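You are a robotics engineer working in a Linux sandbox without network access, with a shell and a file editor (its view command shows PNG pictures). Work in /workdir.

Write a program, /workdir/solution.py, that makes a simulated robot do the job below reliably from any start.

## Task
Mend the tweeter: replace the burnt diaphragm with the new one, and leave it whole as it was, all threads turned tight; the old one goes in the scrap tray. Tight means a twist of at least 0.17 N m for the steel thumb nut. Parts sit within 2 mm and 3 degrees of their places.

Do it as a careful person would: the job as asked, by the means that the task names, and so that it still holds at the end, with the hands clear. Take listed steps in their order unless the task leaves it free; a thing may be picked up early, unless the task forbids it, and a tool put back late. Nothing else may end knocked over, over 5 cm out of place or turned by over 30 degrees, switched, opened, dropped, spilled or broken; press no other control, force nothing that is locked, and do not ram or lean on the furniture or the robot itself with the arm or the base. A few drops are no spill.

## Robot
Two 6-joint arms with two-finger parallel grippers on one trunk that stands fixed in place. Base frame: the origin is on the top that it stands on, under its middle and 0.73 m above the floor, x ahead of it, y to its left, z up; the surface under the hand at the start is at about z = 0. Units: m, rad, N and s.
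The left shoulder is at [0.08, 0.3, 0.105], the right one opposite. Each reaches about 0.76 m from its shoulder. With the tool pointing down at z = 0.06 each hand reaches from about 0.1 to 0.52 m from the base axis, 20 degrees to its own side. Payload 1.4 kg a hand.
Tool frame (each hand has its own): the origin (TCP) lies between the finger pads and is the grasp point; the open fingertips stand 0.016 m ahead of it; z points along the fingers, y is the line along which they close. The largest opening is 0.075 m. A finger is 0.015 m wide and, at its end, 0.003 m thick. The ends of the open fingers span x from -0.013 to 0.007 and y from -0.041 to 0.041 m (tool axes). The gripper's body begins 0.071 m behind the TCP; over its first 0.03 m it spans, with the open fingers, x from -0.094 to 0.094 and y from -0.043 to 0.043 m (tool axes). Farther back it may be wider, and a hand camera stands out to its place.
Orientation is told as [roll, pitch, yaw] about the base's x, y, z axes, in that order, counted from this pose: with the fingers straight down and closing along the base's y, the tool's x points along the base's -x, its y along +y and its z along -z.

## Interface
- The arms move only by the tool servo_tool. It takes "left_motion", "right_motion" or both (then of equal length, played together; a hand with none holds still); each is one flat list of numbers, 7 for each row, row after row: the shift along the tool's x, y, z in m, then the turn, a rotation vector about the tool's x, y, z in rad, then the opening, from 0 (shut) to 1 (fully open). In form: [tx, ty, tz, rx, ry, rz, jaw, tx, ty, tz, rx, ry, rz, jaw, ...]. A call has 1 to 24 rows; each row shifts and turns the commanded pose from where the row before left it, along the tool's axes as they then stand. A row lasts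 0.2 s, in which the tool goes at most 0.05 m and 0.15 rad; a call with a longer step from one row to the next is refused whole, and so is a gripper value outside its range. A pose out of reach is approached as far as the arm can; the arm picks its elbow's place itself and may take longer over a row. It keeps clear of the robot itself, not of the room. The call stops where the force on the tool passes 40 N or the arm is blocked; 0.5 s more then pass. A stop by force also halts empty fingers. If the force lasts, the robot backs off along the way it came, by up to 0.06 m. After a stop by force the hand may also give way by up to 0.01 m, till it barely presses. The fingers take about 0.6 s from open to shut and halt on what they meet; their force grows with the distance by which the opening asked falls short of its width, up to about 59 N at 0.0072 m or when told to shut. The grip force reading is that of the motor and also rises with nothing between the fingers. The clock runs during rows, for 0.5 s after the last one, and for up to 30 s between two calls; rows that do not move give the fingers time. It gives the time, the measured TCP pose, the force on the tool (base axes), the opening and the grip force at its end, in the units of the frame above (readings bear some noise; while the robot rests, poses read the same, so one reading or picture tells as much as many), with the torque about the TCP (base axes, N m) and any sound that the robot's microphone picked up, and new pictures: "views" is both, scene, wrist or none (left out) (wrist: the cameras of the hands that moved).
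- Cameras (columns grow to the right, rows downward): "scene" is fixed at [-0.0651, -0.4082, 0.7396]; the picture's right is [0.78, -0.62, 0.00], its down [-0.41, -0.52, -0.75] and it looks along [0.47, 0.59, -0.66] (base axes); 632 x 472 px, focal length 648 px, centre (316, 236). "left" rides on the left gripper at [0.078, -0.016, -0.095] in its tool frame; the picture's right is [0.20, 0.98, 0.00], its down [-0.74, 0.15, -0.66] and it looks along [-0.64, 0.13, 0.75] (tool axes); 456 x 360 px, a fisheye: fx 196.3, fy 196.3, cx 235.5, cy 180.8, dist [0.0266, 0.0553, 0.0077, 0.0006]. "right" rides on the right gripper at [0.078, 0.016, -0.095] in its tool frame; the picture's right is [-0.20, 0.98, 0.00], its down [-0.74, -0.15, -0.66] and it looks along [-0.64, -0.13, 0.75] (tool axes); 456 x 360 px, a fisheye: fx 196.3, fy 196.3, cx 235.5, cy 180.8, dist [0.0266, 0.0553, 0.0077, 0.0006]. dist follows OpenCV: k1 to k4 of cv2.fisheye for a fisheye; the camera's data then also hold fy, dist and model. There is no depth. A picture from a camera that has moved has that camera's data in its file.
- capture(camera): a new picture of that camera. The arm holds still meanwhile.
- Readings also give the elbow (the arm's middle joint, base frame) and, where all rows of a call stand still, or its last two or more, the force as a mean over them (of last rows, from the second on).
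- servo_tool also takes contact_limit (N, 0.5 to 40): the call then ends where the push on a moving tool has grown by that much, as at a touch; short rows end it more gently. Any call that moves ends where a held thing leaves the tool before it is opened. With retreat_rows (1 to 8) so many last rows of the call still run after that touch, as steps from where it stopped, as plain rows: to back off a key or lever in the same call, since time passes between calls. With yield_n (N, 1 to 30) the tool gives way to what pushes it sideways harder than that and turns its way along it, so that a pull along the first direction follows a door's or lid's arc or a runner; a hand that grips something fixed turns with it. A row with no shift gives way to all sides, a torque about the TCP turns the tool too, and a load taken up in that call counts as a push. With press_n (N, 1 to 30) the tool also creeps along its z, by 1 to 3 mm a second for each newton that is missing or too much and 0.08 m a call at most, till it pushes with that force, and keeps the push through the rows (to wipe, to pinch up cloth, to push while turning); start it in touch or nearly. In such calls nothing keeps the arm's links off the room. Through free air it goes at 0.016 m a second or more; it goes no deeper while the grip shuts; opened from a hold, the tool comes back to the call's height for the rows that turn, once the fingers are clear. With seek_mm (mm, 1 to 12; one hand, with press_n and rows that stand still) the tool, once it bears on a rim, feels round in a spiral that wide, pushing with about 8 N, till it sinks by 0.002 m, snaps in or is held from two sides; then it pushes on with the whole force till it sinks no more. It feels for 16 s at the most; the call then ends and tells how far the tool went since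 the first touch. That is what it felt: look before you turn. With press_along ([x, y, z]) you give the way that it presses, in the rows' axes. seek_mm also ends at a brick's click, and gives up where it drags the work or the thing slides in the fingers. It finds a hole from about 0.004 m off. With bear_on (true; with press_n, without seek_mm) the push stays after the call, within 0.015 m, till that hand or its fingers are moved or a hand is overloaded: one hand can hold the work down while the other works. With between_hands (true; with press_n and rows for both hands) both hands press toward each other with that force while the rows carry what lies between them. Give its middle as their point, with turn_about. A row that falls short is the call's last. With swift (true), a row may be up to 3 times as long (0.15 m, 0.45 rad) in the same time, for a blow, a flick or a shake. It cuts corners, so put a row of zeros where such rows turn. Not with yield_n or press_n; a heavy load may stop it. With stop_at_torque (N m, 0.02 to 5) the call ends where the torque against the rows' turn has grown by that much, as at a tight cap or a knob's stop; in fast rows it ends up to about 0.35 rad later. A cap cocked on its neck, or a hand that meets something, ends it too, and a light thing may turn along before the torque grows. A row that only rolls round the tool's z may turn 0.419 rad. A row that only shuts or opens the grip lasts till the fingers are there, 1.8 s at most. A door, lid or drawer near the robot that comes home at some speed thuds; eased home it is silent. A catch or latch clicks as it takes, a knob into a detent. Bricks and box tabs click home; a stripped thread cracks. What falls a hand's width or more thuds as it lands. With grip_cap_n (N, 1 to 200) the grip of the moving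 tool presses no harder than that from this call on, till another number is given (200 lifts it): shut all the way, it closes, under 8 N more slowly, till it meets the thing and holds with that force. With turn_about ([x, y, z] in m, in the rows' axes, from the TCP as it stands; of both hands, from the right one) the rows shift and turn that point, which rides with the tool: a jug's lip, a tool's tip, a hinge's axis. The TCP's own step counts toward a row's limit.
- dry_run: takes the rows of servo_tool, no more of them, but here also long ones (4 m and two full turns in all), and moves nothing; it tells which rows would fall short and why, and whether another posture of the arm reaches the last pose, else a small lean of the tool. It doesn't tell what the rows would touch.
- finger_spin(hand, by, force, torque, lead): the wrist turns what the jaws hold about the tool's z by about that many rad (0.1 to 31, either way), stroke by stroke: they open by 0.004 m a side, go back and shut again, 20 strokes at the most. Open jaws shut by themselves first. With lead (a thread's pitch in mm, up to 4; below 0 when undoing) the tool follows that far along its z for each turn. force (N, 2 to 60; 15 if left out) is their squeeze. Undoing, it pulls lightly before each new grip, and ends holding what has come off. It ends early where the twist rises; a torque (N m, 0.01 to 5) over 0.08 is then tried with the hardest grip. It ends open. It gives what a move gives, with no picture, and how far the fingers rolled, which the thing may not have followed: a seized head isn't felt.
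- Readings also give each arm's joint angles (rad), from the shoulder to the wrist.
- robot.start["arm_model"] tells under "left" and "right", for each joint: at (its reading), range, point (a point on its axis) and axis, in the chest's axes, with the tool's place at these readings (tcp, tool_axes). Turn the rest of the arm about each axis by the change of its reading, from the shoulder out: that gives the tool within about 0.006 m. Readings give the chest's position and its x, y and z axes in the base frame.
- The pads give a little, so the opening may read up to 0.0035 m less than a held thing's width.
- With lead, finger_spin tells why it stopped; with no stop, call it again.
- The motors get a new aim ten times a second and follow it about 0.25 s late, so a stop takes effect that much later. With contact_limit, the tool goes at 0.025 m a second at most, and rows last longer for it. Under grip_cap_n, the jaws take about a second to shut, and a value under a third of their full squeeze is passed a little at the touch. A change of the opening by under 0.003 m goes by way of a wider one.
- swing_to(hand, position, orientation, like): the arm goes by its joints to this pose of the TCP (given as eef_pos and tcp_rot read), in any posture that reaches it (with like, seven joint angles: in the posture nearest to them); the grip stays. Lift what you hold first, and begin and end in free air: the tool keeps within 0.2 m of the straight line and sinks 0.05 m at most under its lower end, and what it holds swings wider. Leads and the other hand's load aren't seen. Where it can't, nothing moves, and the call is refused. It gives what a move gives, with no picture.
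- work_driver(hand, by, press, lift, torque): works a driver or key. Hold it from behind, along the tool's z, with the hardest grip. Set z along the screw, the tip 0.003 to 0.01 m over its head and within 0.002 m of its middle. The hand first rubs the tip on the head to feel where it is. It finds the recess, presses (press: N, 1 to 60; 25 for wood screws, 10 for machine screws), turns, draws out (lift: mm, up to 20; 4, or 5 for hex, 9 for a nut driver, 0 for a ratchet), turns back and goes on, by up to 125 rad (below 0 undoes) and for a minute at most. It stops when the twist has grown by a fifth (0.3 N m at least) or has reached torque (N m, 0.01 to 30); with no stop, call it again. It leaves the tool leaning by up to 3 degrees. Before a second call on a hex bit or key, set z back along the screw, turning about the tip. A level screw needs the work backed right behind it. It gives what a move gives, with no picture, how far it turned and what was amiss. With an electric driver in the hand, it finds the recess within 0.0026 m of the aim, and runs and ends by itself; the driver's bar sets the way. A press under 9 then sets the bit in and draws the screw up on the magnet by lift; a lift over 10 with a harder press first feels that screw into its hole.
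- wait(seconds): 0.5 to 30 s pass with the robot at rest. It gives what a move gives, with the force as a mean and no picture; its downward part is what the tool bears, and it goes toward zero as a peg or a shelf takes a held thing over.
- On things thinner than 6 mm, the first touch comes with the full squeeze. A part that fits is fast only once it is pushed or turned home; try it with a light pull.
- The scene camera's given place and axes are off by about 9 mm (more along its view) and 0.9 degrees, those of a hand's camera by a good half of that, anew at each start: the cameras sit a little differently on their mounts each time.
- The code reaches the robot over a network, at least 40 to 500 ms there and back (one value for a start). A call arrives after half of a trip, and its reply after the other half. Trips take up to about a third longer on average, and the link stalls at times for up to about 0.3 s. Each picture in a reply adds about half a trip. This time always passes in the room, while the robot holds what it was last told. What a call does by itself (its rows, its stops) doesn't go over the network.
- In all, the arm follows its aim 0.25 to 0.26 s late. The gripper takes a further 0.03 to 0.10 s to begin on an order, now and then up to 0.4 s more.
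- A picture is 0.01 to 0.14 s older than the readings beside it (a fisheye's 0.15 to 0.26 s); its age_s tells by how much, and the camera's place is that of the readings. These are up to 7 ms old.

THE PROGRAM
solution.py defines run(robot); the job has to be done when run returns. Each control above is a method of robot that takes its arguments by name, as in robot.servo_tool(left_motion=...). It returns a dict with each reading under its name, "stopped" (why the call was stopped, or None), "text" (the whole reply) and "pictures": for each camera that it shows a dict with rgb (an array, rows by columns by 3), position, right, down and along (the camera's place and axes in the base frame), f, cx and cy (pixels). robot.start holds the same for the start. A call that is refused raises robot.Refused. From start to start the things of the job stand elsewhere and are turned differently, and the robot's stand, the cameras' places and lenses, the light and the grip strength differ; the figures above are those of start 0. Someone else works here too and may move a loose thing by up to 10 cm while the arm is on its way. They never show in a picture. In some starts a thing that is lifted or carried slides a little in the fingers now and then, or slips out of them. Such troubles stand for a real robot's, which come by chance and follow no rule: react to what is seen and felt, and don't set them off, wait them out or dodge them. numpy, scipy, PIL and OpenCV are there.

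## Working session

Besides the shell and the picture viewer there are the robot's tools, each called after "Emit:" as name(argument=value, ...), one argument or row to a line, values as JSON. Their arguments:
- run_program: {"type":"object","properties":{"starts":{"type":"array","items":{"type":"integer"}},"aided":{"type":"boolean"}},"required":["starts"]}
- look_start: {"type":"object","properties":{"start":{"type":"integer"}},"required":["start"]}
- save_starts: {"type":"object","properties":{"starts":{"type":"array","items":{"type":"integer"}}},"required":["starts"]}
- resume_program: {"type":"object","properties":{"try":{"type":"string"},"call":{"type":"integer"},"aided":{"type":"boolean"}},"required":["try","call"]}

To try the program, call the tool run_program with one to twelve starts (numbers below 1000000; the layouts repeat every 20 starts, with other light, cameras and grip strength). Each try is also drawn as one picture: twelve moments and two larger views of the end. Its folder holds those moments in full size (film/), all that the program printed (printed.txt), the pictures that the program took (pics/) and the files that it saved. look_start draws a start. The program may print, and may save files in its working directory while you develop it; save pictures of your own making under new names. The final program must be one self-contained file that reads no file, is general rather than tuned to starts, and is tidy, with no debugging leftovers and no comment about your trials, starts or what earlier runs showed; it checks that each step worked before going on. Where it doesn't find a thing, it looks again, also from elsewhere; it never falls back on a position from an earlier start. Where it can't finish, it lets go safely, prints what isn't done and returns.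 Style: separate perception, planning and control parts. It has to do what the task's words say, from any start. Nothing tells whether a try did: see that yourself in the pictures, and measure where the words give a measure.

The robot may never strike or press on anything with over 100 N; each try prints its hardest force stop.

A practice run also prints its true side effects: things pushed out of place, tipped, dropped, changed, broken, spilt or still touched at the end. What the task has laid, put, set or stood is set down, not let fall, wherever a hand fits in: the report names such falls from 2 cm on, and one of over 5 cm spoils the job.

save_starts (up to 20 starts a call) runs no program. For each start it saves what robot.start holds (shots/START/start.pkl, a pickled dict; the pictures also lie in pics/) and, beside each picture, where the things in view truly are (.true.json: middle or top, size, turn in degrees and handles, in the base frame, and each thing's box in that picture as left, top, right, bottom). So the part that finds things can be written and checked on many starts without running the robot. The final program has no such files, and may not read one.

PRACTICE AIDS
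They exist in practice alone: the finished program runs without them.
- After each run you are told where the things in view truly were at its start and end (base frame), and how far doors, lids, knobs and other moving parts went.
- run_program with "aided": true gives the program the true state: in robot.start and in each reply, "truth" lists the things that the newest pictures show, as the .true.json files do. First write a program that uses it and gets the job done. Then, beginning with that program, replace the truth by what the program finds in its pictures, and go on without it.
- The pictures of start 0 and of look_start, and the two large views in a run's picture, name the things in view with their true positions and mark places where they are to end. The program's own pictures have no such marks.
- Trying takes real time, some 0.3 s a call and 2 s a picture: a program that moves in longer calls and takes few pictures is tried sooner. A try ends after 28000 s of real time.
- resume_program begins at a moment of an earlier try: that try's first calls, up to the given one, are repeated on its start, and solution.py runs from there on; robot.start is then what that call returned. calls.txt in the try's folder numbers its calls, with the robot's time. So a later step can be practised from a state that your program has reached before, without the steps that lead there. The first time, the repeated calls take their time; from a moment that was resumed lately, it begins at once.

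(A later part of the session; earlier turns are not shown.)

Emit:
run_program(
  starts=[20,21,22,23,24,25,26,27,28,29,31,32],
  aided=true,
)

```text
start 20: the program ran to its end; ended at 506 s after 289 calls; force stops 0; side effects: none; picture: runs/013_start20/film.png
truly, at the start (base frame, m): new diaphragm middle [0.337, 0.199, 0.02], turned 57.0 degrees; rear cover middle [0.367, 0.065, 0.069], turned -90.0 degrees; steel thumb nut middle [0.41, 0.065, 0.089], turned -90.0 degrees; steel thumb nut middle [0.346, 0.102, 0.089], turned -90.0 degrees; steel thumb nut middle [0.346, 0.028, 0.089], turned -90.0 degrees; scrap tray top [0.387, -0.145, 0.015], turned -90.0 degrees; scrap tray middle [0.387, -0.145, 0.023], turned -90.0 degrees; horn tweeter magnet middle [0.367, 0.065, 0.049], turned -90.0 degrees; repair board middle [0.357, 0.065, 0.006], turned -90.0 degrees; tweeter leaflet middle [0.643, 0.049, 0.133], turned -91.0 degrees; flight case left latch middle [0.488, -0.617, -0.015], turned to 0.0 degrees (shut 0.0, open 70.0)
truly, at the end (base frame, m): new diaphragm middle [0.345, 0.18, 0.02], turned 57.0 degrees; rear cover middle [0.367, 0.065, 0.069], turned -90.0 degrees; steel thumb nut middle [0.41, 0.065, 0.089], turned -90.0 degrees; steel thumb nut middle [0.346, 0.102, 0.089], turned -90.0 degrees; steel thumb nut middle [0.276, 0.089, 0.023], turned -110.0 degrees; scrap tray top [0.387, -0.145, 0.015], turned -90.0 degrees; horn tweeter magnet middle [0.367, 0.065, 0.049], turned -90.0 degrees; repair board middle [0.357, 0.065, 0.006], turned -90.0 degrees; scrap tray middle [0.387, -0.145, 0.023], turned -90.0 degrees; flight case left latch middle [0.488, -0.617, -0.015], turned to 0.0 degrees (shut 0.0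, open 70.0); tweeter leaflet middle [0.643, 0.049, 0.133], turned -91.0 degrees
truly, parts that move: flight case left latch turns from 0 (shut) to 70 (open) degrees: 0 at the start, 0 to 0 on the way, 0 at the end

start 21: the program ran to its end; ended at 439 s after 296 calls; force stops 0; side effects: none; picture: runs/013_start21/film.png
truly, at the start (base frame, m): new diaphragm middle [0.389, 0.327, 0.02], turned 105.0 degrees; rear cover middle [0.367, 0.065, 0.069], turned -90.0 degrees; steel thumb nut middle [0.41, 0.065, 0.089], turned -90.0 degrees; steel thumb nut middle [0.346, 0.102, 0.089], turned -90.0 degrees; steel thumb nut middle [0.346, 0.028, 0.089], turned -90.0 degrees; scrap tray top [0.387, -0.145, 0.015], turned -90.0 degrees; scrap tray middle [0.387, -0.145, 0.023], turned -90.0 degrees; horn tweeter magnet middle [0.367, 0.065, 0.049], turned -90.0 degrees; repair board middle [0.357, 0.065, 0.006], turned -90.0 degrees; tweeter leaflet middle [0.65, 0.06, 0.133], turned -93.0 degrees; flight case left latch middle [0.488, -0.617, -0.015], turned to 0.0 degrees (shut 0.0, open 70.0); cable reeler crank middle [0.306, 0.68, 0.312], turned to 0.0 degrees (shut 0.0, open 360.0)
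truly, at the end (base frame, m): new diaphragm middle [0.377, 0.184, 0.02], turned 105.0 degrees; rear cover middle [0.367, 0.065, 0.069], turned -90.0 degrees; steel thumb nut middle [0.28, -0.005, 0.022], turned -139.0 degrees; steel thumb nut middle [0.346, 0.102, 0.089], turned -90.0 degrees; steel thumb nut middle [0.346, 0.028, 0.089], turned -90.0 degrees; scrap tray top [0.387, -0.145, 0.015], turned -90.0 degrees; horn tweeter magnet middle [0.367, 0.065, 0.049], turned -90.0 degrees; repair board middle [0.357, 0.065, 0.006], turned -90.0 degrees; scrap tray middle [0.387, -0.145, 0.023], turned -90.0 degrees; tweeter leaflet middle [0.65, 0.06, 0.133], turned -93.0 degrees; flight case left latch middle [0.488, -0.617, -0.015], turned to 0.0 degrees (shut 0.0, open 70.0)
truly, parts that move: flight case left latch turns from 0 (shut) to 70 (open) degrees: 0 at the start, 0 to 0 on the way, 0 at the end; cable reeler crank turns from 0 (shut) to 360 (open) degrees: 0 at the start, 0 to 0 on the way, 0 at the end

start 22: the program ran to its end; ended at 435 s after 297 calls; force stops 1, the hardest at 40 N; side effects: none; picture: runs/013_start22/film.png
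truly, at the start (base frame, m): new diaphragm middle [0.379, 0.266, 0.02], turned -56.0 degrees; rear cover middle [0.367, 0.065, 0.069], turned -90.0 degrees; steel thumb nut middle [0.41, 0.065, 0.089], turned -90.0 degrees; steel thumb nut middle [0.346, 0.102, 0.089], turned -90.0 degrees; steel thumb nut middle [0.346, 0.028, 0.089], turned -90.0 degrees; scrap tray top [0.387, -0.145, 0.015], turned -90.0 degrees; scrap tray middle [0.387, -0.145, 0.023], turned -90.0 degrees; horn tweeter magnet middle [0.367, 0.065, 0.049], turned -90.0 degrees; repair board middle [0.357, 0.065, 0.006], turned -90.0 degrees; tweeter leaflet middle [0.636, 0.164, 0.133], turned -91.0 degrees; flight case left latch middle [0.488, -0.617, -0.015], turned to 0.0 degrees (shut 0.0, open 70.0); cable reeler crank middle [0.306, 0.68, 0.312], turned to 0.0 degrees (shut 0.0, open 360.0)
truly, at the end (base frame, m): new diaphragm middle [0.376, 0.18, 0.02], turned -56.0 degrees; rear cover middle [0.367, 0.065, 0.069], turned -90.0 degrees; steel thumb nut middle [0.41, 0.065, 0.089], turned -90.0 degrees; steel thumb nut middle [0.276, 0.127, 0.024], turned -150.0 degrees; steel thumb nut middle [0.346, 0.028, 0.089], turned -90.0 degrees; scrap tray top [0.387, -0.145, 0.015], turned -90.0 degrees; horn tweeter magnet middle [0.367, 0.065, 0.049], turned -90.0 degrees; repair board middle [0.357, 0.065, 0.006], turned -90.0 degrees; scrap tray middle [0.387, -0.145, 0.023], turned -90.0 degrees; tweeter leaflet middle [0.636, 0.164, 0.133], turned -91.0 degrees; flight case left latch middle [0.488, -0.617, -0.015], turned to 0.0 degrees (shut 0.0, open 70.0)
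truly, parts that move: flight case left latch turns from 0 (shut) to 70 (open) degrees: 0 at the start, 0 to 0 on the way, 0 at the end; cable reeler crank turns from 0 (shut) to 360 (open) degrees: 0 at the start, 0 to 0 on the way, 0 at the end

start 23: the program ran to its end; ended at 400 s after 266 calls; force stops 0; side effects: none; picture: runs/013_start23/film.png
truly, at the start (base frame, m): new diaphragm middle [0.323, 0.304, 0.02], turned -152.0 degrees; rear cover middle [0.367, 0.065, 0.069], turned -90.0 degrees; steel thumb nut middle [0.41, 0.065, 0.089], turned -90.0 degrees; steel thumb nut middle [0.346, 0.102, 0.089], turned -90.0 degrees; steel thumb nut middle [0.346, 0.028, 0.089], turned -90.0 degrees; scrap tray top [0.387, -0.145, 0.015], turned -90.0 degrees; scrap tray middle [0.387, -0.145, 0.023], turned -90.0 degrees; horn tweeter magnet middle [0.367, 0.065, 0.049], turned -90.0 degrees; repair board middle [0.357, 0.065, 0.006], turned -90.0 degrees; flight case left latch middle [0.488, -0.617, -0.015], turned to 0.0 degrees (shut 0.0, open 70.0); tweeter leaflet middle [0.65, 0.032, 0.133], turned -86.0 degrees
truly, at the end (base frame, m): new diaphragm middle [0.351, 0.179, 0.02], turned -152.0 degrees; rear cover middle [0.367, 0.065, 0.069], turned -90.0 degrees; steel thumb nut middle [0.41, 0.065, 0.089], turned -90.0 degrees; steel thumb nut middle [0.345, 0.102, 0.089], turned -90.0 degrees; steel thumb nut middle [0.267, 0.129, 0.024], turned -49.0 degrees; scrap tray top [0.387, -0.145, 0.015], turned -90.0 degrees; horn tweeter magnet middle [0.367, 0.065, 0.049], turned -90.0 degrees; repair board middle [0.357, 0.065, 0.006], turned -90.0 degrees; scrap tray middle [0.387, -0.145, 0.023], turned -90.0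 degrees; flight case left latch middle [0.488, -0.617, -0.015], turned to 0.0 degrees (shut 0.0, open 70.0); tweeter leaflet middle [0.65, 0.032, 0.133], turned -86.0 degrees
truly, parts that move: flight case left latch turns from 0 (shut) to 70 (open) degrees: 0 at the start, 0 to 0 on the way, 0 at the end
thumb nut: the thumb nut is not where it was

start 24: the program ran to its end; ended at 368 s after 229 calls; force stops 0; side effects: none; picture: runs/013_start24/film.png
truly, at the start (base frame, m): new diaphragm middle [0.289, 0.307, 0.02], turned 58.0 degrees; rear cover middle [0.367, 0.065, 0.069], turned -90.0 degrees; steel thumb nut middle [0.41, 0.065, 0.089], turned -90.0 degrees; steel thumb nut middle [0.346, 0.102, 0.089], turned -90.0 degrees; steel thumb nut middle [0.346, 0.028, 0.089], turned -90.0 degrees; scrap tray top [0.387, -0.145, 0.015], turned -90.0 degrees; scrap tray middle [0.387, -0.145, 0.023], turned -90.0 degrees; horn tweeter magnet middle [0.367, 0.065, 0.049], turned -90.0 degrees; repair board middle [0.357, 0.065, 0.006], turned -90.0 degrees; tweeter leaflet middle [0.648, 0.067, 0.133], turned -88.0 degrees; flight case left latch middle [0.488, -0.617, -0.015], turned to 0.0 degrees (shut 0.0, open 70.0); cable reeler crank middle [0.306, 0.68, 0.312], turned to 0.0 degrees (shut 0.0, open 360.0)
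truly, at the end (base frame, m): new diaphragm middle [0.335, 0.175, 0.02], turned 58.0 degrees; rear cover middle [0.367, 0.065, 0.069], turned -90.0 degrees; steel thumb nut middle [0.271, -0.008, 0.024], turned 54.0 degrees; steel thumb nut middle [0.346, 0.102, 0.089], turned -90.0 degrees; steel thumb nut middle [0.346, 0.028, 0.089], turned -90.0 degrees; scrap tray top [0.387, -0.145, 0.015], turned -90.0 degrees; horn tweeter magnet middle [0.367, 0.065, 0.049], turned -90.0 degrees; scrap tray middle [0.387, -0.145, 0.023], turned -90.0 degrees; repair board middle [0.357, 0.065, 0.006], turned -90.0 degrees; flight case left latch middle [0.488, -0.617, -0.015], turned to 0.0 degrees (shut 0.0, open 70.0); tweeter leaflet middle [0.648, 0.067, 0.133], turned -88.0 degrees; cable reeler crank middle [0.306, 0.68, 0.312], turned to 0.0 degrees (shut 0.0, open 360.0)
truly, parts that move: flight case left latch turns from 0 (shut) to 70 (open) degrees: 0 at the start, 0 to 0 on the way, 0 at the end; cable reeler crank turns from 0 (shut) to 360 (open) degrees: 0 at the start, 0 to 0 on the way, 0 at the end
thumb nut: it slipped from the fingers

start 25: the program ran to its end; ended at 480 s after 299 calls; force stops 2, the hardest at 40 N; side effects: none; picture: runs/013_start25/film.png
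truly, at the start (base frame, m): new diaphragm middle [0.444, 0.229, 0.02], turned -90.0 degrees; rear cover middle [0.367, 0.065, 0.069], turned -90.0 degrees; steel thumb nut middle [0.41, 0.065, 0.089], turned -90.0 degrees; steel thumb nut middle [0.346, 0.102, 0.089], turned -90.0 degrees; steel thumb nut middle [0.346, 0.028, 0.089], turned -90.0 degrees; scrap tray top [0.387, -0.145, 0.015], turned -90.0 degrees; scrap tray middle [0.387, -0.145, 0.023], turned -90.0 degrees; horn tweeter magnet middle [0.367, 0.065, 0.049], turned -90.0 degrees; repair board middle [0.357, 0.065, 0.006], turned -90.0 degrees; tweeter leaflet middle [0.653, 0.088, 0.133], turned -94.0 degrees; flight case left latch middle [0.488, -0.617, -0.015], turned to 0.0 degrees (shut 0.0, open 70.0); cable reeler crank middle [0.306, 0.68, 0.312], turned to 0.0 degrees (shut 0.0, open 360.0)
truly, at the end (base frame, m): new diaphragm middle [0.419, 0.17, 0.02], turned -90.0 degrees; rear cover middle [0.367, 0.065, 0.069], turned -90.0 degrees; steel thumb nut middle [0.41, 0.065, 0.089], turned -90.0 degrees; steel thumb nut middle [0.299, -0.003, 0.024], turned 106.0 degrees; steel thumb nut middle [0.346, 0.028, 0.089], turned -90.0 degrees; scrap tray top [0.387, -0.145, 0.015], turned -90.0 degrees; horn tweeter magnet middle [0.367, 0.065, 0.049], turned -90.0 degrees; repair board middle [0.357, 0.065, 0.006], turned -90.0 degrees; scrap tray middle [0.387, -0.145, 0.023], turned -90.0 degrees; flight case left latch middle [0.488, -0.617, -0.015], turned to 0.0 degrees (shut 0.0, open 70.0); tweeter leaflet middle [0.653, 0.088, 0.133], turned -94.0 degrees
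truly, parts that move: flight case left latch turns from 0 (shut) to 70 (open) degrees: 0 at the start, 0 to 0 on the way, 0 at the end; cable reeler crank turns from 0 (shut) to 360 (open) degrees: 0 at the start, 0 to 0 on the way, 0 at the end

start 26: the program ran to its end; ended at 465 s after 305 calls; force stops 0; side effects: none; picture: runs/013_start26/film.png
truly, at the start (base frame, m): new diaphragm middle [0.341, 0.202, 0.02], turned -81.0 degrees; rear cover middle [0.367, 0.065, 0.069], turned -90.0 degrees; steel thumb nut middle [0.41, 0.065, 0.089], turned -90.0 degrees; steel thumb nut middle [0.346, 0.102, 0.089], turned -90.0 degrees; steel thumb nut middle [0.346, 0.028, 0.089], turned -90.0 degrees; scrap tray top [0.387, -0.145, 0.015], turned -90.0 degrees; scrap tray middle [0.387, -0.145, 0.023], turned -90.0 degrees; horn tweeter magnet middle [0.367, 0.065, 0.049], turned -90.0 degrees; repair board middle [0.357, 0.065, 0.006], turned -90.0 degrees; tweeter leaflet middle [0.649, 0.128, 0.133], turned -89.0 degrees; flight case left latch middle [0.488, -0.617, -0.015], turned to 0.0 degrees (shut 0.0, open 70.0); cable reeler crank middle [0.306, 0.68, 0.312], turned to 0.0 degrees (shut 0.0, open 360.0)
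truly, at the end (base frame, m): new diaphragm middle [0.351, 0.181, 0.02], turned -80.0 degrees; rear cover middle [0.367, 0.065, 0.069], turned -90.0 degrees; steel thumb nut middle [0.41, 0.065, 0.089], turned -90.0 degrees; steel thumb nut middle [0.346, 0.102, 0.089], turned -90.0 degrees; steel thumb nut middle [0.248, 0.16, 0.024], turned 67.0 degrees; scrap tray top [0.387, -0.145, 0.015], turned -90.0 degrees; horn tweeter magnet middle [0.367, 0.065, 0.049], turned -90.0 degrees; repair board middle [0.357, 0.065, 0.006], turned -90.0 degrees; scrap tray middle [0.387, -0.145, 0.023], turned -90.0 degrees; tweeter leaflet middle [0.649, 0.128, 0.133], turned -89.0 degrees; flight case left latch middle [0.488, -0.617, -0.015], turned to 0.0 degrees (shut 0.0, open 70.0)
truly, parts that move: flight case left latch turns from 0 (shut) to 70 (open) degrees: 0 at the start, 0 to 0 on the way, 0 at the end; cable reeler crank turns from 0 (shut) to 360 (open) degrees: 0 at the start, 0 to 0 on the way, 0 at the end

start 27: the program ran to its end; ended at 463 s after 311 calls; force stops 0; side effects: none; picture: runs/013_start27/film.png
truly, at the start (base frame, m): new diaphragm middle [0.444, 0.231, 0.02], turned 12.0 degrees; rear cover middle [0.367, 0.065, 0.069], turned -90.0 degrees; steel thumb nut middle [0.41, 0.065, 0.089], turned -90.0 degrees; steel thumb nut middle [0.346, 0.102, 0.089], turned -90.0 degrees; steel thumb nut middle [0.346, 0.028, 0.089], turned -90.0 degrees; scrap tray top [0.387, -0.145, 0.015], turned -90.0 degrees; scrap tray middle [0.387, -0.145, 0.023], turned -90.0 degrees; horn tweeter magnet middle [0.367, 0.065, 0.049], turned -90.0 degrees; repair board middle [0.357, 0.065, 0.006], turned -90.0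 degrees; flight case left latch middle [0.488, -0.617, -0.015], turned to 0.0 degrees (shut 0.0, open 70.0); tweeter leaflet middle [0.641, 0.0, 0.133], turned -88.0 degrees
truly, at the end (base frame, m): new diaphragm middle [0.42, 0.17, 0.02], turned 12.0 degrees; rear cover middle [0.367, 0.065, 0.069], turned -90.0 degrees; steel thumb nut middle [0.341, 0.18, 0.024], turned -90.0 degrees; steel thumb nut middle [0.346, 0.102, 0.089], turned -90.0 degrees; steel thumb nut middle [0.346, 0.028, 0.089], turned -90.0 degrees; scrap tray top [0.387, -0.145, 0.015], turned -90.0 degrees; horn tweeter magnet middle [0.367, 0.065, 0.049], turned -90.0 degrees; repair board middle [0.357, 0.065, 0.006], turned -90.0 degrees; scrap tray middle [0.387, -0.145, 0.023], turned -90.0 degrees; flight case left latch middle [0.488, -0.617, -0.015], turned to 0.0 degrees (shut 0.0, open 70.0); tweeter leaflet middle [0.641, 0.0, 0.133], turned -88.0 degrees
truly, parts that move: flight case left latch turns from 0 (shut) to 70 (open) degrees: 0 at the start, 0 to 0 on the way, 0 at the end

start 28: the program ran to its end; ended at 490 s after 295 calls; force stops 0; side effects: none; picture: runs/013_start28/film.png
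truly, at the start (base frame, m): new diaphragm middle [0.282, 0.272, 0.02], turned 47.0 degrees; rear cover middle [0.367, 0.065, 0.069], turned -90.0 degrees; steel thumb nut middle [0.41, 0.065, 0.089], turned -90.0 degrees; steel thumb nut middle [0.346, 0.102, 0.089], turned -90.0 degrees; steel thumb nut middle [0.346, 0.028, 0.089], turned -90.0 degrees; scrap tray top [0.387, -0.145, 0.015], turned -90.0 degrees; scrap tray middle [0.387, -0.145, 0.023], turned -90.0 degrees; horn tweeter magnet middle [0.367, 0.065, 0.049], turned -90.0 degrees; repair board middle [0.357, 0.065, 0.006], turned -90.0 degrees; tweeter leaflet middle [0.641, 0.103, 0.133], turned -92.0 degrees; flight case left latch middle [0.488, -0.617, -0.015], turned to 0.0 degrees (shut 0.0, open 70.0); cable reeler crank middle [0.306, 0.68, 0.312], turned to 0.0 degrees (shut 0.0, open 360.0)
truly, at the end (base frame, m): new diaphragm middle [0.33, 0.17, 0.02], turned 48.0 degrees; rear cover middle [0.367, 0.065, 0.069], turned -90.0 degrees; steel thumb nut middle [0.41, 0.065, 0.089], turned -90.0 degrees; steel thumb nut middle [0.311, 0.108, 0.024], turned -70.0 degrees; steel thumb nut middle [0.346, 0.028, 0.089], turned -90.0 degrees; scrap tray top [0.387, -0.145, 0.015], turned -90.0 degrees; horn tweeter magnet middle [0.367, 0.065, 0.049], turned -90.0 degrees; repair board middle [0.357, 0.065, 0.006], turned -90.0 degrees; scrap tray middle [0.387, -0.145, 0.023], turned -90.0 degrees; tweeter leaflet middle [0.641, 0.103, 0.133], turned -92.0 degrees; flight case left latch middle [0.488, -0.617, -0.015], turned to 0.0 degrees (shut 0.0, open 70.0)
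truly, parts that move: flight case left latch turns from 0 (shut) to 70 (open) degrees: 0 at the start, 0 to 0 on the way, 0 at the end; cable reeler crank turns from 0 (shut) to 360 (open) degrees: 0 at the start, 0 to 0 on the way, 0 at the end

start 29: the program ran to its end; ended at 384 s after 289 calls; force stops 0; side effects: none; picture: runs/013_start29/film.png
truly, at the start (base frame, m): new diaphragm middle [0.33, 0.186, 0.02], turned 95.0 degrees; rear cover middle [0.367, 0.065, 0.069], turned -90.0 degrees; steel thumb nut middle [0.41, 0.065, 0.089], turned -90.0 degrees; steel thumb nut middle [0.346, 0.102, 0.089], turned -90.0 degrees; steel thumb nut middle [0.346, 0.028, 0.089], turned -90.0 degrees; scrap tray top [0.387, -0.145, 0.015], turned -90.0 degrees; scrap tray middle [0.387, -0.145, 0.023], turned -90.0 degrees; horn tweeter magnet middle [0.367, 0.065, 0.049], turned -90.0 degrees; repair board middle [0.357, 0.065, 0.006], turned -90.0 degrees; flight case left latch middle [0.488, -0.617, -0.015], turned to 0.0 degrees (shut 0.0, open 70.0); tweeter leaflet middle [0.653, 0.0, 0.133], turned -92.0 degrees
truly, at the end (base frame, m): new diaphragm middle [0.337, 0.177, 0.02], turned 91.0 degrees; rear cover middle [0.367, 0.065, 0.069], turned -90.0 degrees; steel thumb nut middle [0.41, 0.065, 0.089], turned -90.0 degrees; steel thumb nut middle [0.345, 0.102, 0.089], turned -90.0 degrees; steel thumb nut middle [0.299, -0.034, 0.024], turned 60.0 degrees; scrap tray top [0.387, -0.145, 0.015], turned -90.0 degrees; horn tweeter magnet middle [0.367, 0.065, 0.049], turned -90.0 degrees; repair board middle [0.357, 0.065, 0.006], turned -90.0 degrees; scrap tray middle [0.387, -0.145, 0.023], turned -90.0 degrees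; tweeter leaflet middle [0.653, 0.0, 0.133], turned -92.0 degrees; flight case left latch middle [0.488, -0.617, -0.015], turned to 0.0 degrees (shut 0.0, open 70.0)
truly, parts that move: flight case left latch turns from 0 (shut) to 70 (open) degrees: 0 at the start, 0 to 0 on the way, 0 at the end; cable reeler crank turns from 0 (shut) to 360 (open) degrees: 0 at the start, 0 to 0 on the way, 0 at the end

start 31: the program ran to its end; ended at 484 s after 304 calls; force stops 0; side effects: none; picture: runs/013_start31/film.png
truly, at the start (base frame, m): new diaphragm middle [0.359, 0.278, 0.02], turned 99.0 degrees; rear cover middle [0.367, 0.065, 0.069], turned -90.0 degrees; steel thumb nut middle [0.41, 0.065, 0.089], turned -90.0 degrees; steel thumb nut middle [0.346, 0.102, 0.089], turned -90.0 degrees; steel thumb nut middle [0.346, 0.028, 0.089], turned -90.0 degrees; scrap tray top [0.372, -0.068, 0.015], turned 2.0 degrees; horn tweeter magnet middle [0.367, 0.065, 0.049], turned -90.0 degrees; scrap tray middle [0.372, -0.068, 0.023], turned 2.0 degrees; repair board middle [0.357, 0.065, 0.006], turned -90.0 degrees; tweeter leaflet middle [0.641, 0.075, 0.133], turned -90.0 degrees; flight case left latch middle [0.488, -0.617, -0.015], turned to 0.0 degrees (shut 0.0, open 70.0)
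truly, at the end (base frame, m): new diaphragm middle [0.365, 0.176, 0.02], turned 103.0 degrees; rear cover middle [0.367, 0.065, 0.069], turned -90.0 degrees; steel thumb nut middle [0.41, 0.065, 0.089], turned -90.0 degrees; steel thumb nut middle [0.262, 0.013, 0.024], turned 135.0 degrees; steel thumb nut middle [0.345, 0.028, 0.089], turned -90.0 degrees; scrap tray top [0.372, -0.068, 0.015], turned 2.0 degrees; horn tweeter magnet middle [0.367, 0.065, 0.049], turned -90.0 degrees; repair board middle [0.357, 0.065, 0.006], turned -90.0 degrees; scrap tray middle [0.372, -0.068, 0.023], turned 2.0 degrees; flight case left latch middle [0.488, -0.617, -0.015], turned to 0.0 degrees (shut 0.0, open 70.0); tweeter leaflet middle [0.641, 0.075, 0.133], turned -90.0 degrees; cable reeler crank middle [0.306, 0.68, 0.312], turned to 0.0 degrees (shut 0.0, open 360.0)
truly, parts that move: flight case left latch turns from 0 (shut) to 70 (open) degrees: 0 at the start, 0 to 0 on the way, 0 at the end; cable reeler crank turns from 0 (shut) to 360 (open) degrees: 0 at the start, 0 to 0 on the way, 0 at the end

start 32: the program ran to its end; ended at 503 s after 315 calls; force stops 0; side effects: none; picture: runs/013_start32/film.png
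truly, at the start (base frame, m): new diaphragm middle [0.45, 0.185, 0.02], turned -172.0 degrees; rear cover middle [0.367, 0.065, 0.069], turned -90.0 degrees; steel thumb nut middle [0.41, 0.065, 0.089], turned -90.0 degrees; steel thumb nut middle [0.346, 0.102, 0.089], turned -90.0 degrees; steel thumb nut middle [0.346, 0.028, 0.089], turned -90.0 degrees; scrap tray top [0.387, -0.145, 0.015], turned -90.0 degrees; scrap tray middle [0.387, -0.145, 0.023], turned -90.0 degrees; horn tweeter magnet middle [0.367, 0.065, 0.049], turned -90.0 degrees; repair board middle [0.357, 0.065, 0.006], turned -90.0 degrees; tweeter leaflet middle [0.646, 0.04, 0.133], turned -91.0 degrees; flight case left latch middle [0.488, -0.617, -0.015], turned to 0.0 degrees (shut 0.0, open 70.0); cable reeler crank middle [0.306, 0.68, 0.312], turned to 0.0 degrees (shut 0.0, open 360.0)
truly, at the end (base frame, m): new diaphragm middle [0.443, 0.155, 0.02], turned -172.0 degrees; rear cover middle [0.367, 0.065, 0.069], turned -90.0 degrees; steel thumb nut middle [0.41, 0.065, 0.089], turned -90.0 degrees; steel thumb nut middle [0.346, 0.102, 0.089], turned -90.0 degrees; steel thumb nut middle [0.354, 0.044, 0.089], turned 1.0 degrees; scrap tray top [0.387, -0.145, 0.015], turned -90.0 degrees; horn tweeter magnet middle [0.367, 0.065, 0.049], turned -90.0 degrees; repair board middle [0.357, 0.065, 0.006], turned -90.0 degrees; scrap tray middle [0.387, -0.145, 0.023], turned -90.0 degrees; flight case left latch middle [0.488, -0.617, -0.015], turned to 0.0 degrees (shut 0.0, open 70.0); tweeter leaflet middle [0.646, 0.04, 0.133], turned -91.0 degrees
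truly, parts that move: flight case left latch turns from 0 (shut) to 70 (open) degrees: 0 at the start, 0 to 0 on the way, 0 at the end; cable reeler crank turns from 0 (shut) to 360 (open) degrees: 0 at the start, 0 to 0 on the way, 0 at the end
```

```bash
cd /workdir; for d in runs/013_*; do echo -n "${d#runs/013_start}: "; grep -h '^@' $d/sum.txt | awk '/ trial /{t=$3; first=$6} /RESULT/{printf "%s%s:%s%s ", $3, (first=="True"?"*":""), ($4=="True"?"ok":"FAIL"), ($3=="A"||first=="True"?"":$5)} /TROUBLE/{printf "[%s] ", substr($0,11,30)} /DROP/{printf "| %s tilt %s ", $3, $NF}'; echo; done; grep -h "seek\|STOP" runs/013_*/sum.txt | cut -c1-260 | head -12; grep -h "seek_mm" runs/013_*/log.txt | sed 's/.*press_along[^}]*}//' | cut -c1-420 | head -4
```

```text
20: A:FAIL B*:ok C*:ok A:FAIL B*:ok C*:ok | new tilt 0 | thumb tilt 90 
21: B*:ok C*:ok A*:ok B:FAIL7 C*:FAIL A:FAIL | new tilt 0 | thumb tilt 76 
22: B*:ok C*:ok A*:ok B*:ok C:ok1 A:FAIL | new tilt 0 | thumb tilt 0 
23: B*:ok C*:ok A:ok B:ok6 C*:ok [the thumb nut is not where it ] | new tilt 0 | thumb tilt 0 
24: C*:ok A*:ok B:FAIL7 C*:ok [it slipped from the fingers] | new tilt 0 | thumb tilt 0 
25: C*:ok A:ok B:FAIL7 C:ok0 A:FAIL B*:ok | new tilt 0 | thumb tilt 180 
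26: C:ok0 A:FAIL B*:ok C:ok0 A:FAIL B*:ok | new tilt 0 | thumb tilt 180 
27: A*:ok B*:ok C:ok1 A*:ok B:FAIL7 C*:ok | new tilt 0 | thumb tilt 0 
28: A*:ok B*:ok C*:ok A:FAIL B:FAIL7 C*:ok | new tilt 0 | thumb tilt 180 
29: A*:ok B*:ok C*:ok A*:ok B*:ok C*:ok | new tilt 0 | thumb tilt 0 
31: B*:ok C:ok0 A*:ok B*:ok C*:ok A*:ok | new tilt 0 | thumb tilt 0 
32: B:FAIL7 C*:ok A:FAIL B:FAIL7 C:ok0 A:FAIL | new tilt 0 | thumb tilt 0 
@75 seek None 6.2
@174 seek None 6.7
@241 seek None 5.7
@244 seek None 7.4
#251 STOP stopped in row 1 (left hand): the force on the tool passed its limit at 40 N (the readings are from after the stop); the commanded pose is now the mea
#140 STOP stopped in row 3 (left hand): it sank and bears again, or is held from two sides; the commanded pose is now the measured one
@140 seek stopped in row 3 (left hand): it sank and bears again, or is held from two sides; the commanded pose is now the measured one -0.2
#198 STOP stopped in row 7 (left hand): the held thing left the tool; the commanded pose is now the measured one
@100 seek None 5.1
#187 STOP stopped in row 2 (left hand): the force on the tool passed its limit at 40 N (the readings are from after the stop); the commanded pose is now the mea
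@212 seek None 6.3
#219 STOP stopped in row 1 (left hand): the force on the tool passed its limit at 40 N (the readings are from after the stop); the commanded pose is now the mea
 t180.3 w50 o0.0237 g28.1 F[-2.5, 0.9, 5.3] T[-0.01, 0.02, 0.03]  the left tool went since the first touch: [0.0001, 0.0003, -0.0002]
 t332.7 w36 o0.0234 g56.5 F[-2.7, 0.6, 6.6] T[0.02, 0.06, 0.02]  the left tool went since the first touch: [0.0001, 0.0002, 0.0]
 t359.8 w38 o0.0239 g57.2 F[-0.6, -0.1, 6.5] T[0.04, 0.01, 0.06]  the left tool went since the first touch: [0.0001, 0.0003, -0.0001]
 t360.5 w37 o0.0244 g50.8 F[-3.2, 0.8, 7.0] T[-0.06, -0.02, 0.03]  the left tool went since the first touch: [0.0003, 0.0003, -0.0001]
```

```bash
cd /workdir && for s in 20 21 22 25 26 27 32; do echo -n "$s after insertion seen: "; grep -A1 "RESULT . True" runs/013_start$s/sum.txt | grep picture | awk '{printf "(%s %s %s|b %s %s) ", $8,$9,$10,$4,$5}'; echo; done; grep -B7 -A2 "passed its limit" runs/013_start22/log.txt | cut -c1-200 | head -12;  grep -B7 -A1 "^#187" runs/013_start25/log.txt | cut -c1-200; grep -A4 "trial 4" runs/013_start21/sum.txt | cut -c1-150; grep -h -A5 "C first False" runs/013_start{22,27,32}/sum.txt | grep "picture\|descend" | cut -c1-110
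```

```text
20 after insertion seen: (-0.2 1.3 1.3|b -0.3 0.3) (-0.1 0.9 1.1|b -0.3 0.4) (-0.4 1.0 1.2|b -0.4 1.2) (0.0 1.3 1.5|b -0.7 0.6) 
21 after insertion seen: (-0.8 -0.1 1.0|b -0.8 0.3) (-0.5 0.1 0.5|b -1.3 0.4) (-0.0 0.5 3.3|b -0.3 -0.1) 
22 after insertion seen: (-0.7 0.2 1.3|b -0.7 0.5) (-0.8 0.2 1.3|b -0.7 1.4) (-0.7 0.3 1.2|b -0.5 0.1) (-0.3 -0.3 0.7|b -0.6 0.0) (-0.6 -0.1 0.9|b -0.7 -0.5) 
25 after insertion seen: (-0.6 0.4 0.9|b -0.6 0.4) (4.1 -2.0 7.2|b 3.0 -1.6) (-0.8 0.3 1.0|b -0.6 0.2) (-1.0 0.5 1.4|b -0.6 0.6) 
26 after insertion seen: (0.1 0.7 0.7|b 0.1 0.9) (0.0 0.3 1.7|b -0.7 0.4) (-0.1 1.3 0.9|b -0.3 1.0) (-0.0 0.9 0.8|b -0.7 0.7) 
27 after insertion seen: (-0.7 0.5 1.0|b -1.0 0.3) (-1.2 0.3 1.1|b -1.0 0.2) (-0.9 0.3 0.9|b -0.8 0.6) (-0.6 0.5 1.0|b -1.3 -0.3) (-0.9 0.4 1.0|b -0.9 -0.1) 
32 after insertion seen: (-0.1 1.0 2.2|b -0.4 1.0) (-0.1 0.8 0.9|b -0.4 0.7) 
     at 262.0 147.9 51.7 yaw -0.48 lag -0.4 -4.5 13.5 e[-1.2 -0.3 0.7] z30 TILT3
     look #249 b86/112 t9/24 tips0
   > #249 WEAK b86/112 t9/24
   > #249 held 0/0+1/1 d[0.0 0.5 1.4|-0.5 -0.5 0.0] e[-2.1 -0.3 1.9] z30 TILT3
#250 servo  t369.2 w5 o0.0244 g50.9 F[0.3, 1.2, 14.9] T[-0.07, 0.08, -0.01]  
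     at 260.4 146.9 31.5 yaw -0.49 lag 0.7 -8.0 -2.2 e[-1.6 -1.4 -0.4] z11
   > #250 press -1.2 3.5 0.2 e[-1.6 -1.4 -0.4] z11
#251 servo  t370.2 w2 o0.037 g0.0 F[-0.6, 0.7, 0.1] T[0.05, 0.01, 0.03] stopped in row 1 (left hand): the force on the tool passed its limit at 40 N (the readings are from after the stop); the command
     at 260.5 147.3 26.7 yaw -0.49 lag 0.0 0.0 0.0 
   > #251 STOP stopped in row 1 (left hand): the force on the tool passed its limit at 40 N (the readings are from after the stop); the commanded pose is now the mea
#252 servo  t371.9 w2 o0.037 g0.0 F[-0.2, -0.5, -1.0] T[0.01, -0.03, 0.0]  stops so far: 1, the hardest at 40 N
     at 261.1 146.9 56.2 yaw -0.49 lag -0.7 0.4 2.8 
#184 servo  t309.8 w6 o0.0231 g57.1 F[0.9, -0.9, -0.3] T[-0.02, -0.04, 0.02]  
     at 259.0 8.4 51.7 yaw -2.11 lag 1.7 -8.6 16.4 e[-0.8 -1.6 1.5] z27 TILT4
     look #185 b50/72 t30/42 tips0
   > #185 held 0/0+1/1 d[-0.1 0.2 -2.4|-0.3 0.1 -0.0] e[-0.2 -0.5 -1.0] z27 TILT4
#186 servo  t312.8 w5 o0.0231 g56.5 F[0.7, 0.7, 12.9] T[0.17, 0.05, -0.01]  
     at 258.6 6.9 33.4 yaw -2.12 lag 3.8 -15.9 -0.4 e[0.1 -0.3 -2.2] z11
   > #186 press -2.0 7.3 -1.6 e[0.1 -0.3 -2.2] z11
#187 servo  t313.9 w2 o0.0362 g0.1 F[-0.4, 1.0, 0.5] T[-0.01, -0.02, 0.02] stopped in row 2 (left hand): the force on the tool passed its limit at 40 N (the readings are from after the stop); the comm
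     at 260.3 4.8 25.9 yaw -2.12 lag 0.0 0.0 0.0 
@208 trial 4 C first True 4.1
@209 picture belief -0.3 -0.6 5.2 seen -2.2 -0.2 7.2 1.0 tool 405.7 67.4 107.9 yaw -0.53 t47/51 b80/80
@209 RESULT C False 0 5.2 e[1.6 0.5 -1.6] z87
#212 held 0/0+1/1 d[0.0 -0.1 0.1|0.1 0.2 0.0] e[1.4 -0.1 -1.0] z106
#214 held 0/0+1/1 d[-0.1 0.0 0.4|0.1 -0.2 0.0] e[0.6 1.1 -0.9] z30
@198 picture belief -0.2 1.2 7.6 seen 1.0 0.7 7.2 1.0 tool 340.7 121.7 107.7 yaw -0.74 t56/63 b104/104
#203 descend 0.0 0.2 7.4 e[-1.4 -0.5 0.6] z87
@205 picture belief 0.8 1.0 7.4 seen 0.9 0.9 7.2 1.0 tool 340.6 121.8 107.9 yaw -0.74 t58/63 b104/104
#210 descend -0.4 -0.1 3.6 e[-0.8 0.2 0.8] z83 yaw-151
@141 picture belief 0.6 -0.2 7.2 seen 0.8 -0.5 7.2 1.0 tool 409.4 48.7 108.0 yaw -0.52 t46/55 b78/78
#146 descend 0.6 -0.3 7.2 e[-0.4 -0.4 0.5] z87
@148 picture belief 0.9 -0.3 7.4 seen 0.7 -0.2 7.2 1.0 tool 409.5 48.8 108.2 yaw -0.52 t45/54 b78/78
#153 descend -0.4 0.2 2.9 e[-0.4 0.1 1.1] z83 yaw-164
@220 picture belief -0.3 -0.2 7.5 seen -0.3 -0.8 7.2 1.0 tool 351.1 36.8 107.4 yaw -1.55 t69/75 b85/87
#225 descend -0.0 0.2 4.3 e[-0.6 1.0 0.5] z85
@227 picture belief -0.4 0.7 0.9 seen -0.1 0.8 0.9 1.0 tool 351.3 38.0 101.1 yaw -1.56 t76/79 b82/84
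```

```bash
cd /workdir && grep -B7 -A3 "TROUBLE" runs/013_start23/sum.txt | cut -c1-150; grep -B5 -A3 "TROUBLE" runs/013_start24/sum.txt | cut -c1-150; grep -h "held" runs/013_start*/sum.txt | awk '{s=$0; gsub(/[a-z\[\]|]/," ",s); split(s,a," "); if (sqrt(a[3]^2+a[4]^2+a[5]^2)>1.6 || /NONE/) print FILENAME, $0}' | cut -c1-120 | head -20; grep -h DROP runs/013_start*/sum.txt | grep thumb
```

```text
#224 loc nut 0/0+1/1 d[0.6 0.0] e[0.4 -0.5 -0.6] z11
#226 WEAK b100/113 t11/23
#226 loc nut 0/0+1/1 d[-0.1 -0.1] e[0.3 -0.6 -0.6] z11
#228 WEAK b93/106 t7/22
#228 loc nut 0/0+1/1 d[-0.0 -0.2] e[0.3 -0.8 -0.6] z11
#232 loc nut 0/0+1/1 d[0.4 1.1] e[0.6 0.4 -0.6] z11
#236 loc nut 0/0+0/0 NONE e[0.6 0.4 -0.6] z11
@ TROUBLE the thumb nut is not where it was
!! #236 RECOVER the thumb nut is not where it was e[0.6 0.4 -0.6] z11
#239 WEAK b55/56 t26/47
#239 loc diaph 44/47+0/0 d[-0.1 0.2] e[0.4 0.7 -0.0] z11
#189 loc nut 0/0+1/1 d[-0.5 -0.5] e[-0.9 0.9 -0.6] z11
#193 loc nut 0/0+1/1 d[0.3 0.2] e[-0.6 1.1 -0.6] z11
#195 loc nut 0/0+1/1 d[-0.8 -0.3] e[-0.4 0.9 -0.6] z11 TILT2
#196 taken o0.024 g33.9 yaw-1.82 e[-0.5 0.7 0.1] z18
#198 STOP stopped in row 7 (left hand): the held thing left the tool; the commanded pose is now the measured one
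@ TROUBLE it slipped from the fingers
!! #198 RECOVER it slipped from the fingers e[-58.1 -32.8 46.4] z76 yaw-90
#201 WEAK b59/59 t30/59
#201 loc diaph 46/46+0/0 d[0.4 -0.6] e[-0.3 0.5 -0.1] z11
- #46 held 0/0+1/1 d[0.5 0.6 1.4|-0.8 -0.2 -0.0] e[-0.7 1.1 0.9] z26
- #140 STOP stopped in row 3 (left hand): it sank and bears again, or is held from two sides; the commanded pose is now 
- #145 held 0/0+1/1 d[-0.5 -0.2 3.0|0.9 -0.2 -0.0] e[-0.6 -1.4 1.5] z98 TILT24
- #147 held 0/0+1/1 d[0.5 1.7 -0.5|-1.5 -1.1 -0.0] e[2.4 0.4 1.3] z20 TILT24
- #47 held 0/0+1/1 d[0.9 0.1 -1.7|-0.9 0.6 -0.0] e[0.2 2.2 -1.7] z28
- #198 STOP stopped in row 7 (left hand): the held thing left the tool; the commanded pose is now the measured one
- #185 held 0/0+1/1 d[-0.1 0.2 -2.4|-0.3 0.1 -0.0] e[-0.2 -0.5 -1.0] z27 TILT4
- #252 held 0/0+1/1 d[-0.1 0.2 -3.4|-0.3 0.1 0.0] e[-0.0 -0.2 -1.0] z27 TILT2
- #52 held 0/0+1/1 d[0.7 0.5 1.8|-1.0 0.0 -0.0] e[-0.9 1.8 1.2] z27
- #213 held 0/0+1/1 d[-0.1 -0.6 -1.5|0.5 0.4 -0.0] e[-1.7 0.6 0.2] z99
- #232 held 0/0+1/1 d[0.0 -0.9 -1.8|0.6 0.8 -0.0] e[-1.2 -0.3 -0.3] z27
- #49 held 0/0+1/1 d[0.4 1.4 1.5|-1.1 -0.8 -0.0] e[-0.8 -0.5 0.9] z29
- #197 held 0/0+1/1 d[-0.2 -0.1 -2.2|-0.1 -0.2 -0.0] e[-2.1 1.3 1.2] z103
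- #209 held 0/0+1/1 d[-0.6 -1.0 -3.2|0.8 0.3 -0.0] e[0.7 -0.3 -0.2] z107
- #137 held 0/0+0/0 NONE e[-0.6 1.7 12.0] z94
- #139 held 0/0+0/0 NONE e[-0.5 1.0 11.4] z87
- #149 held 0/0+0/0 NONE e[-0.1 0.2 9.6] z81 yaw-44
- #151 held 0/0+0/0 NONE e[-1.3 -1.0 9.5] z13 TILT5
@279 DROP thumb nut 354 63 11 [0.276, 0.089, 0.023] 90
@286 DROP thumb nut 288 -18 11 [0.28, -0.005, 0.022] 76
@287 DROP thumb nut 271 140 11 [0.276, 0.127, 0.024] 0
@256 DROP thumb nut 263 108 11 [0.267, 0.129, 0.024] 0
@219 DROP thumb nut 280 3 11 [0.271, -0.008, 0.024] 0
@289 DROP thumb nut 261 -1 11 [0.299, -0.003, 0.024] 180
@295 DROP thumb nut 256 105 11 [0.248, 0.16, 0.024] 180
@301 DROP thumb nut 340 162 11 [0.341, 0.18, 0.024] 0
@285 DROP thumb nut 350 57 11 [0.311, 0.108, 0.024] 180
@279 DROP thumb nut 283 -31 11 [0.299, -0.034, 0.024] 0
@294 DROP thumb nut 264 5 11 [0.262, 0.013, 0.024] 0
@305 DROP thumb nut 358 48 11 [0.354, 0.044, 0.089] 0
```

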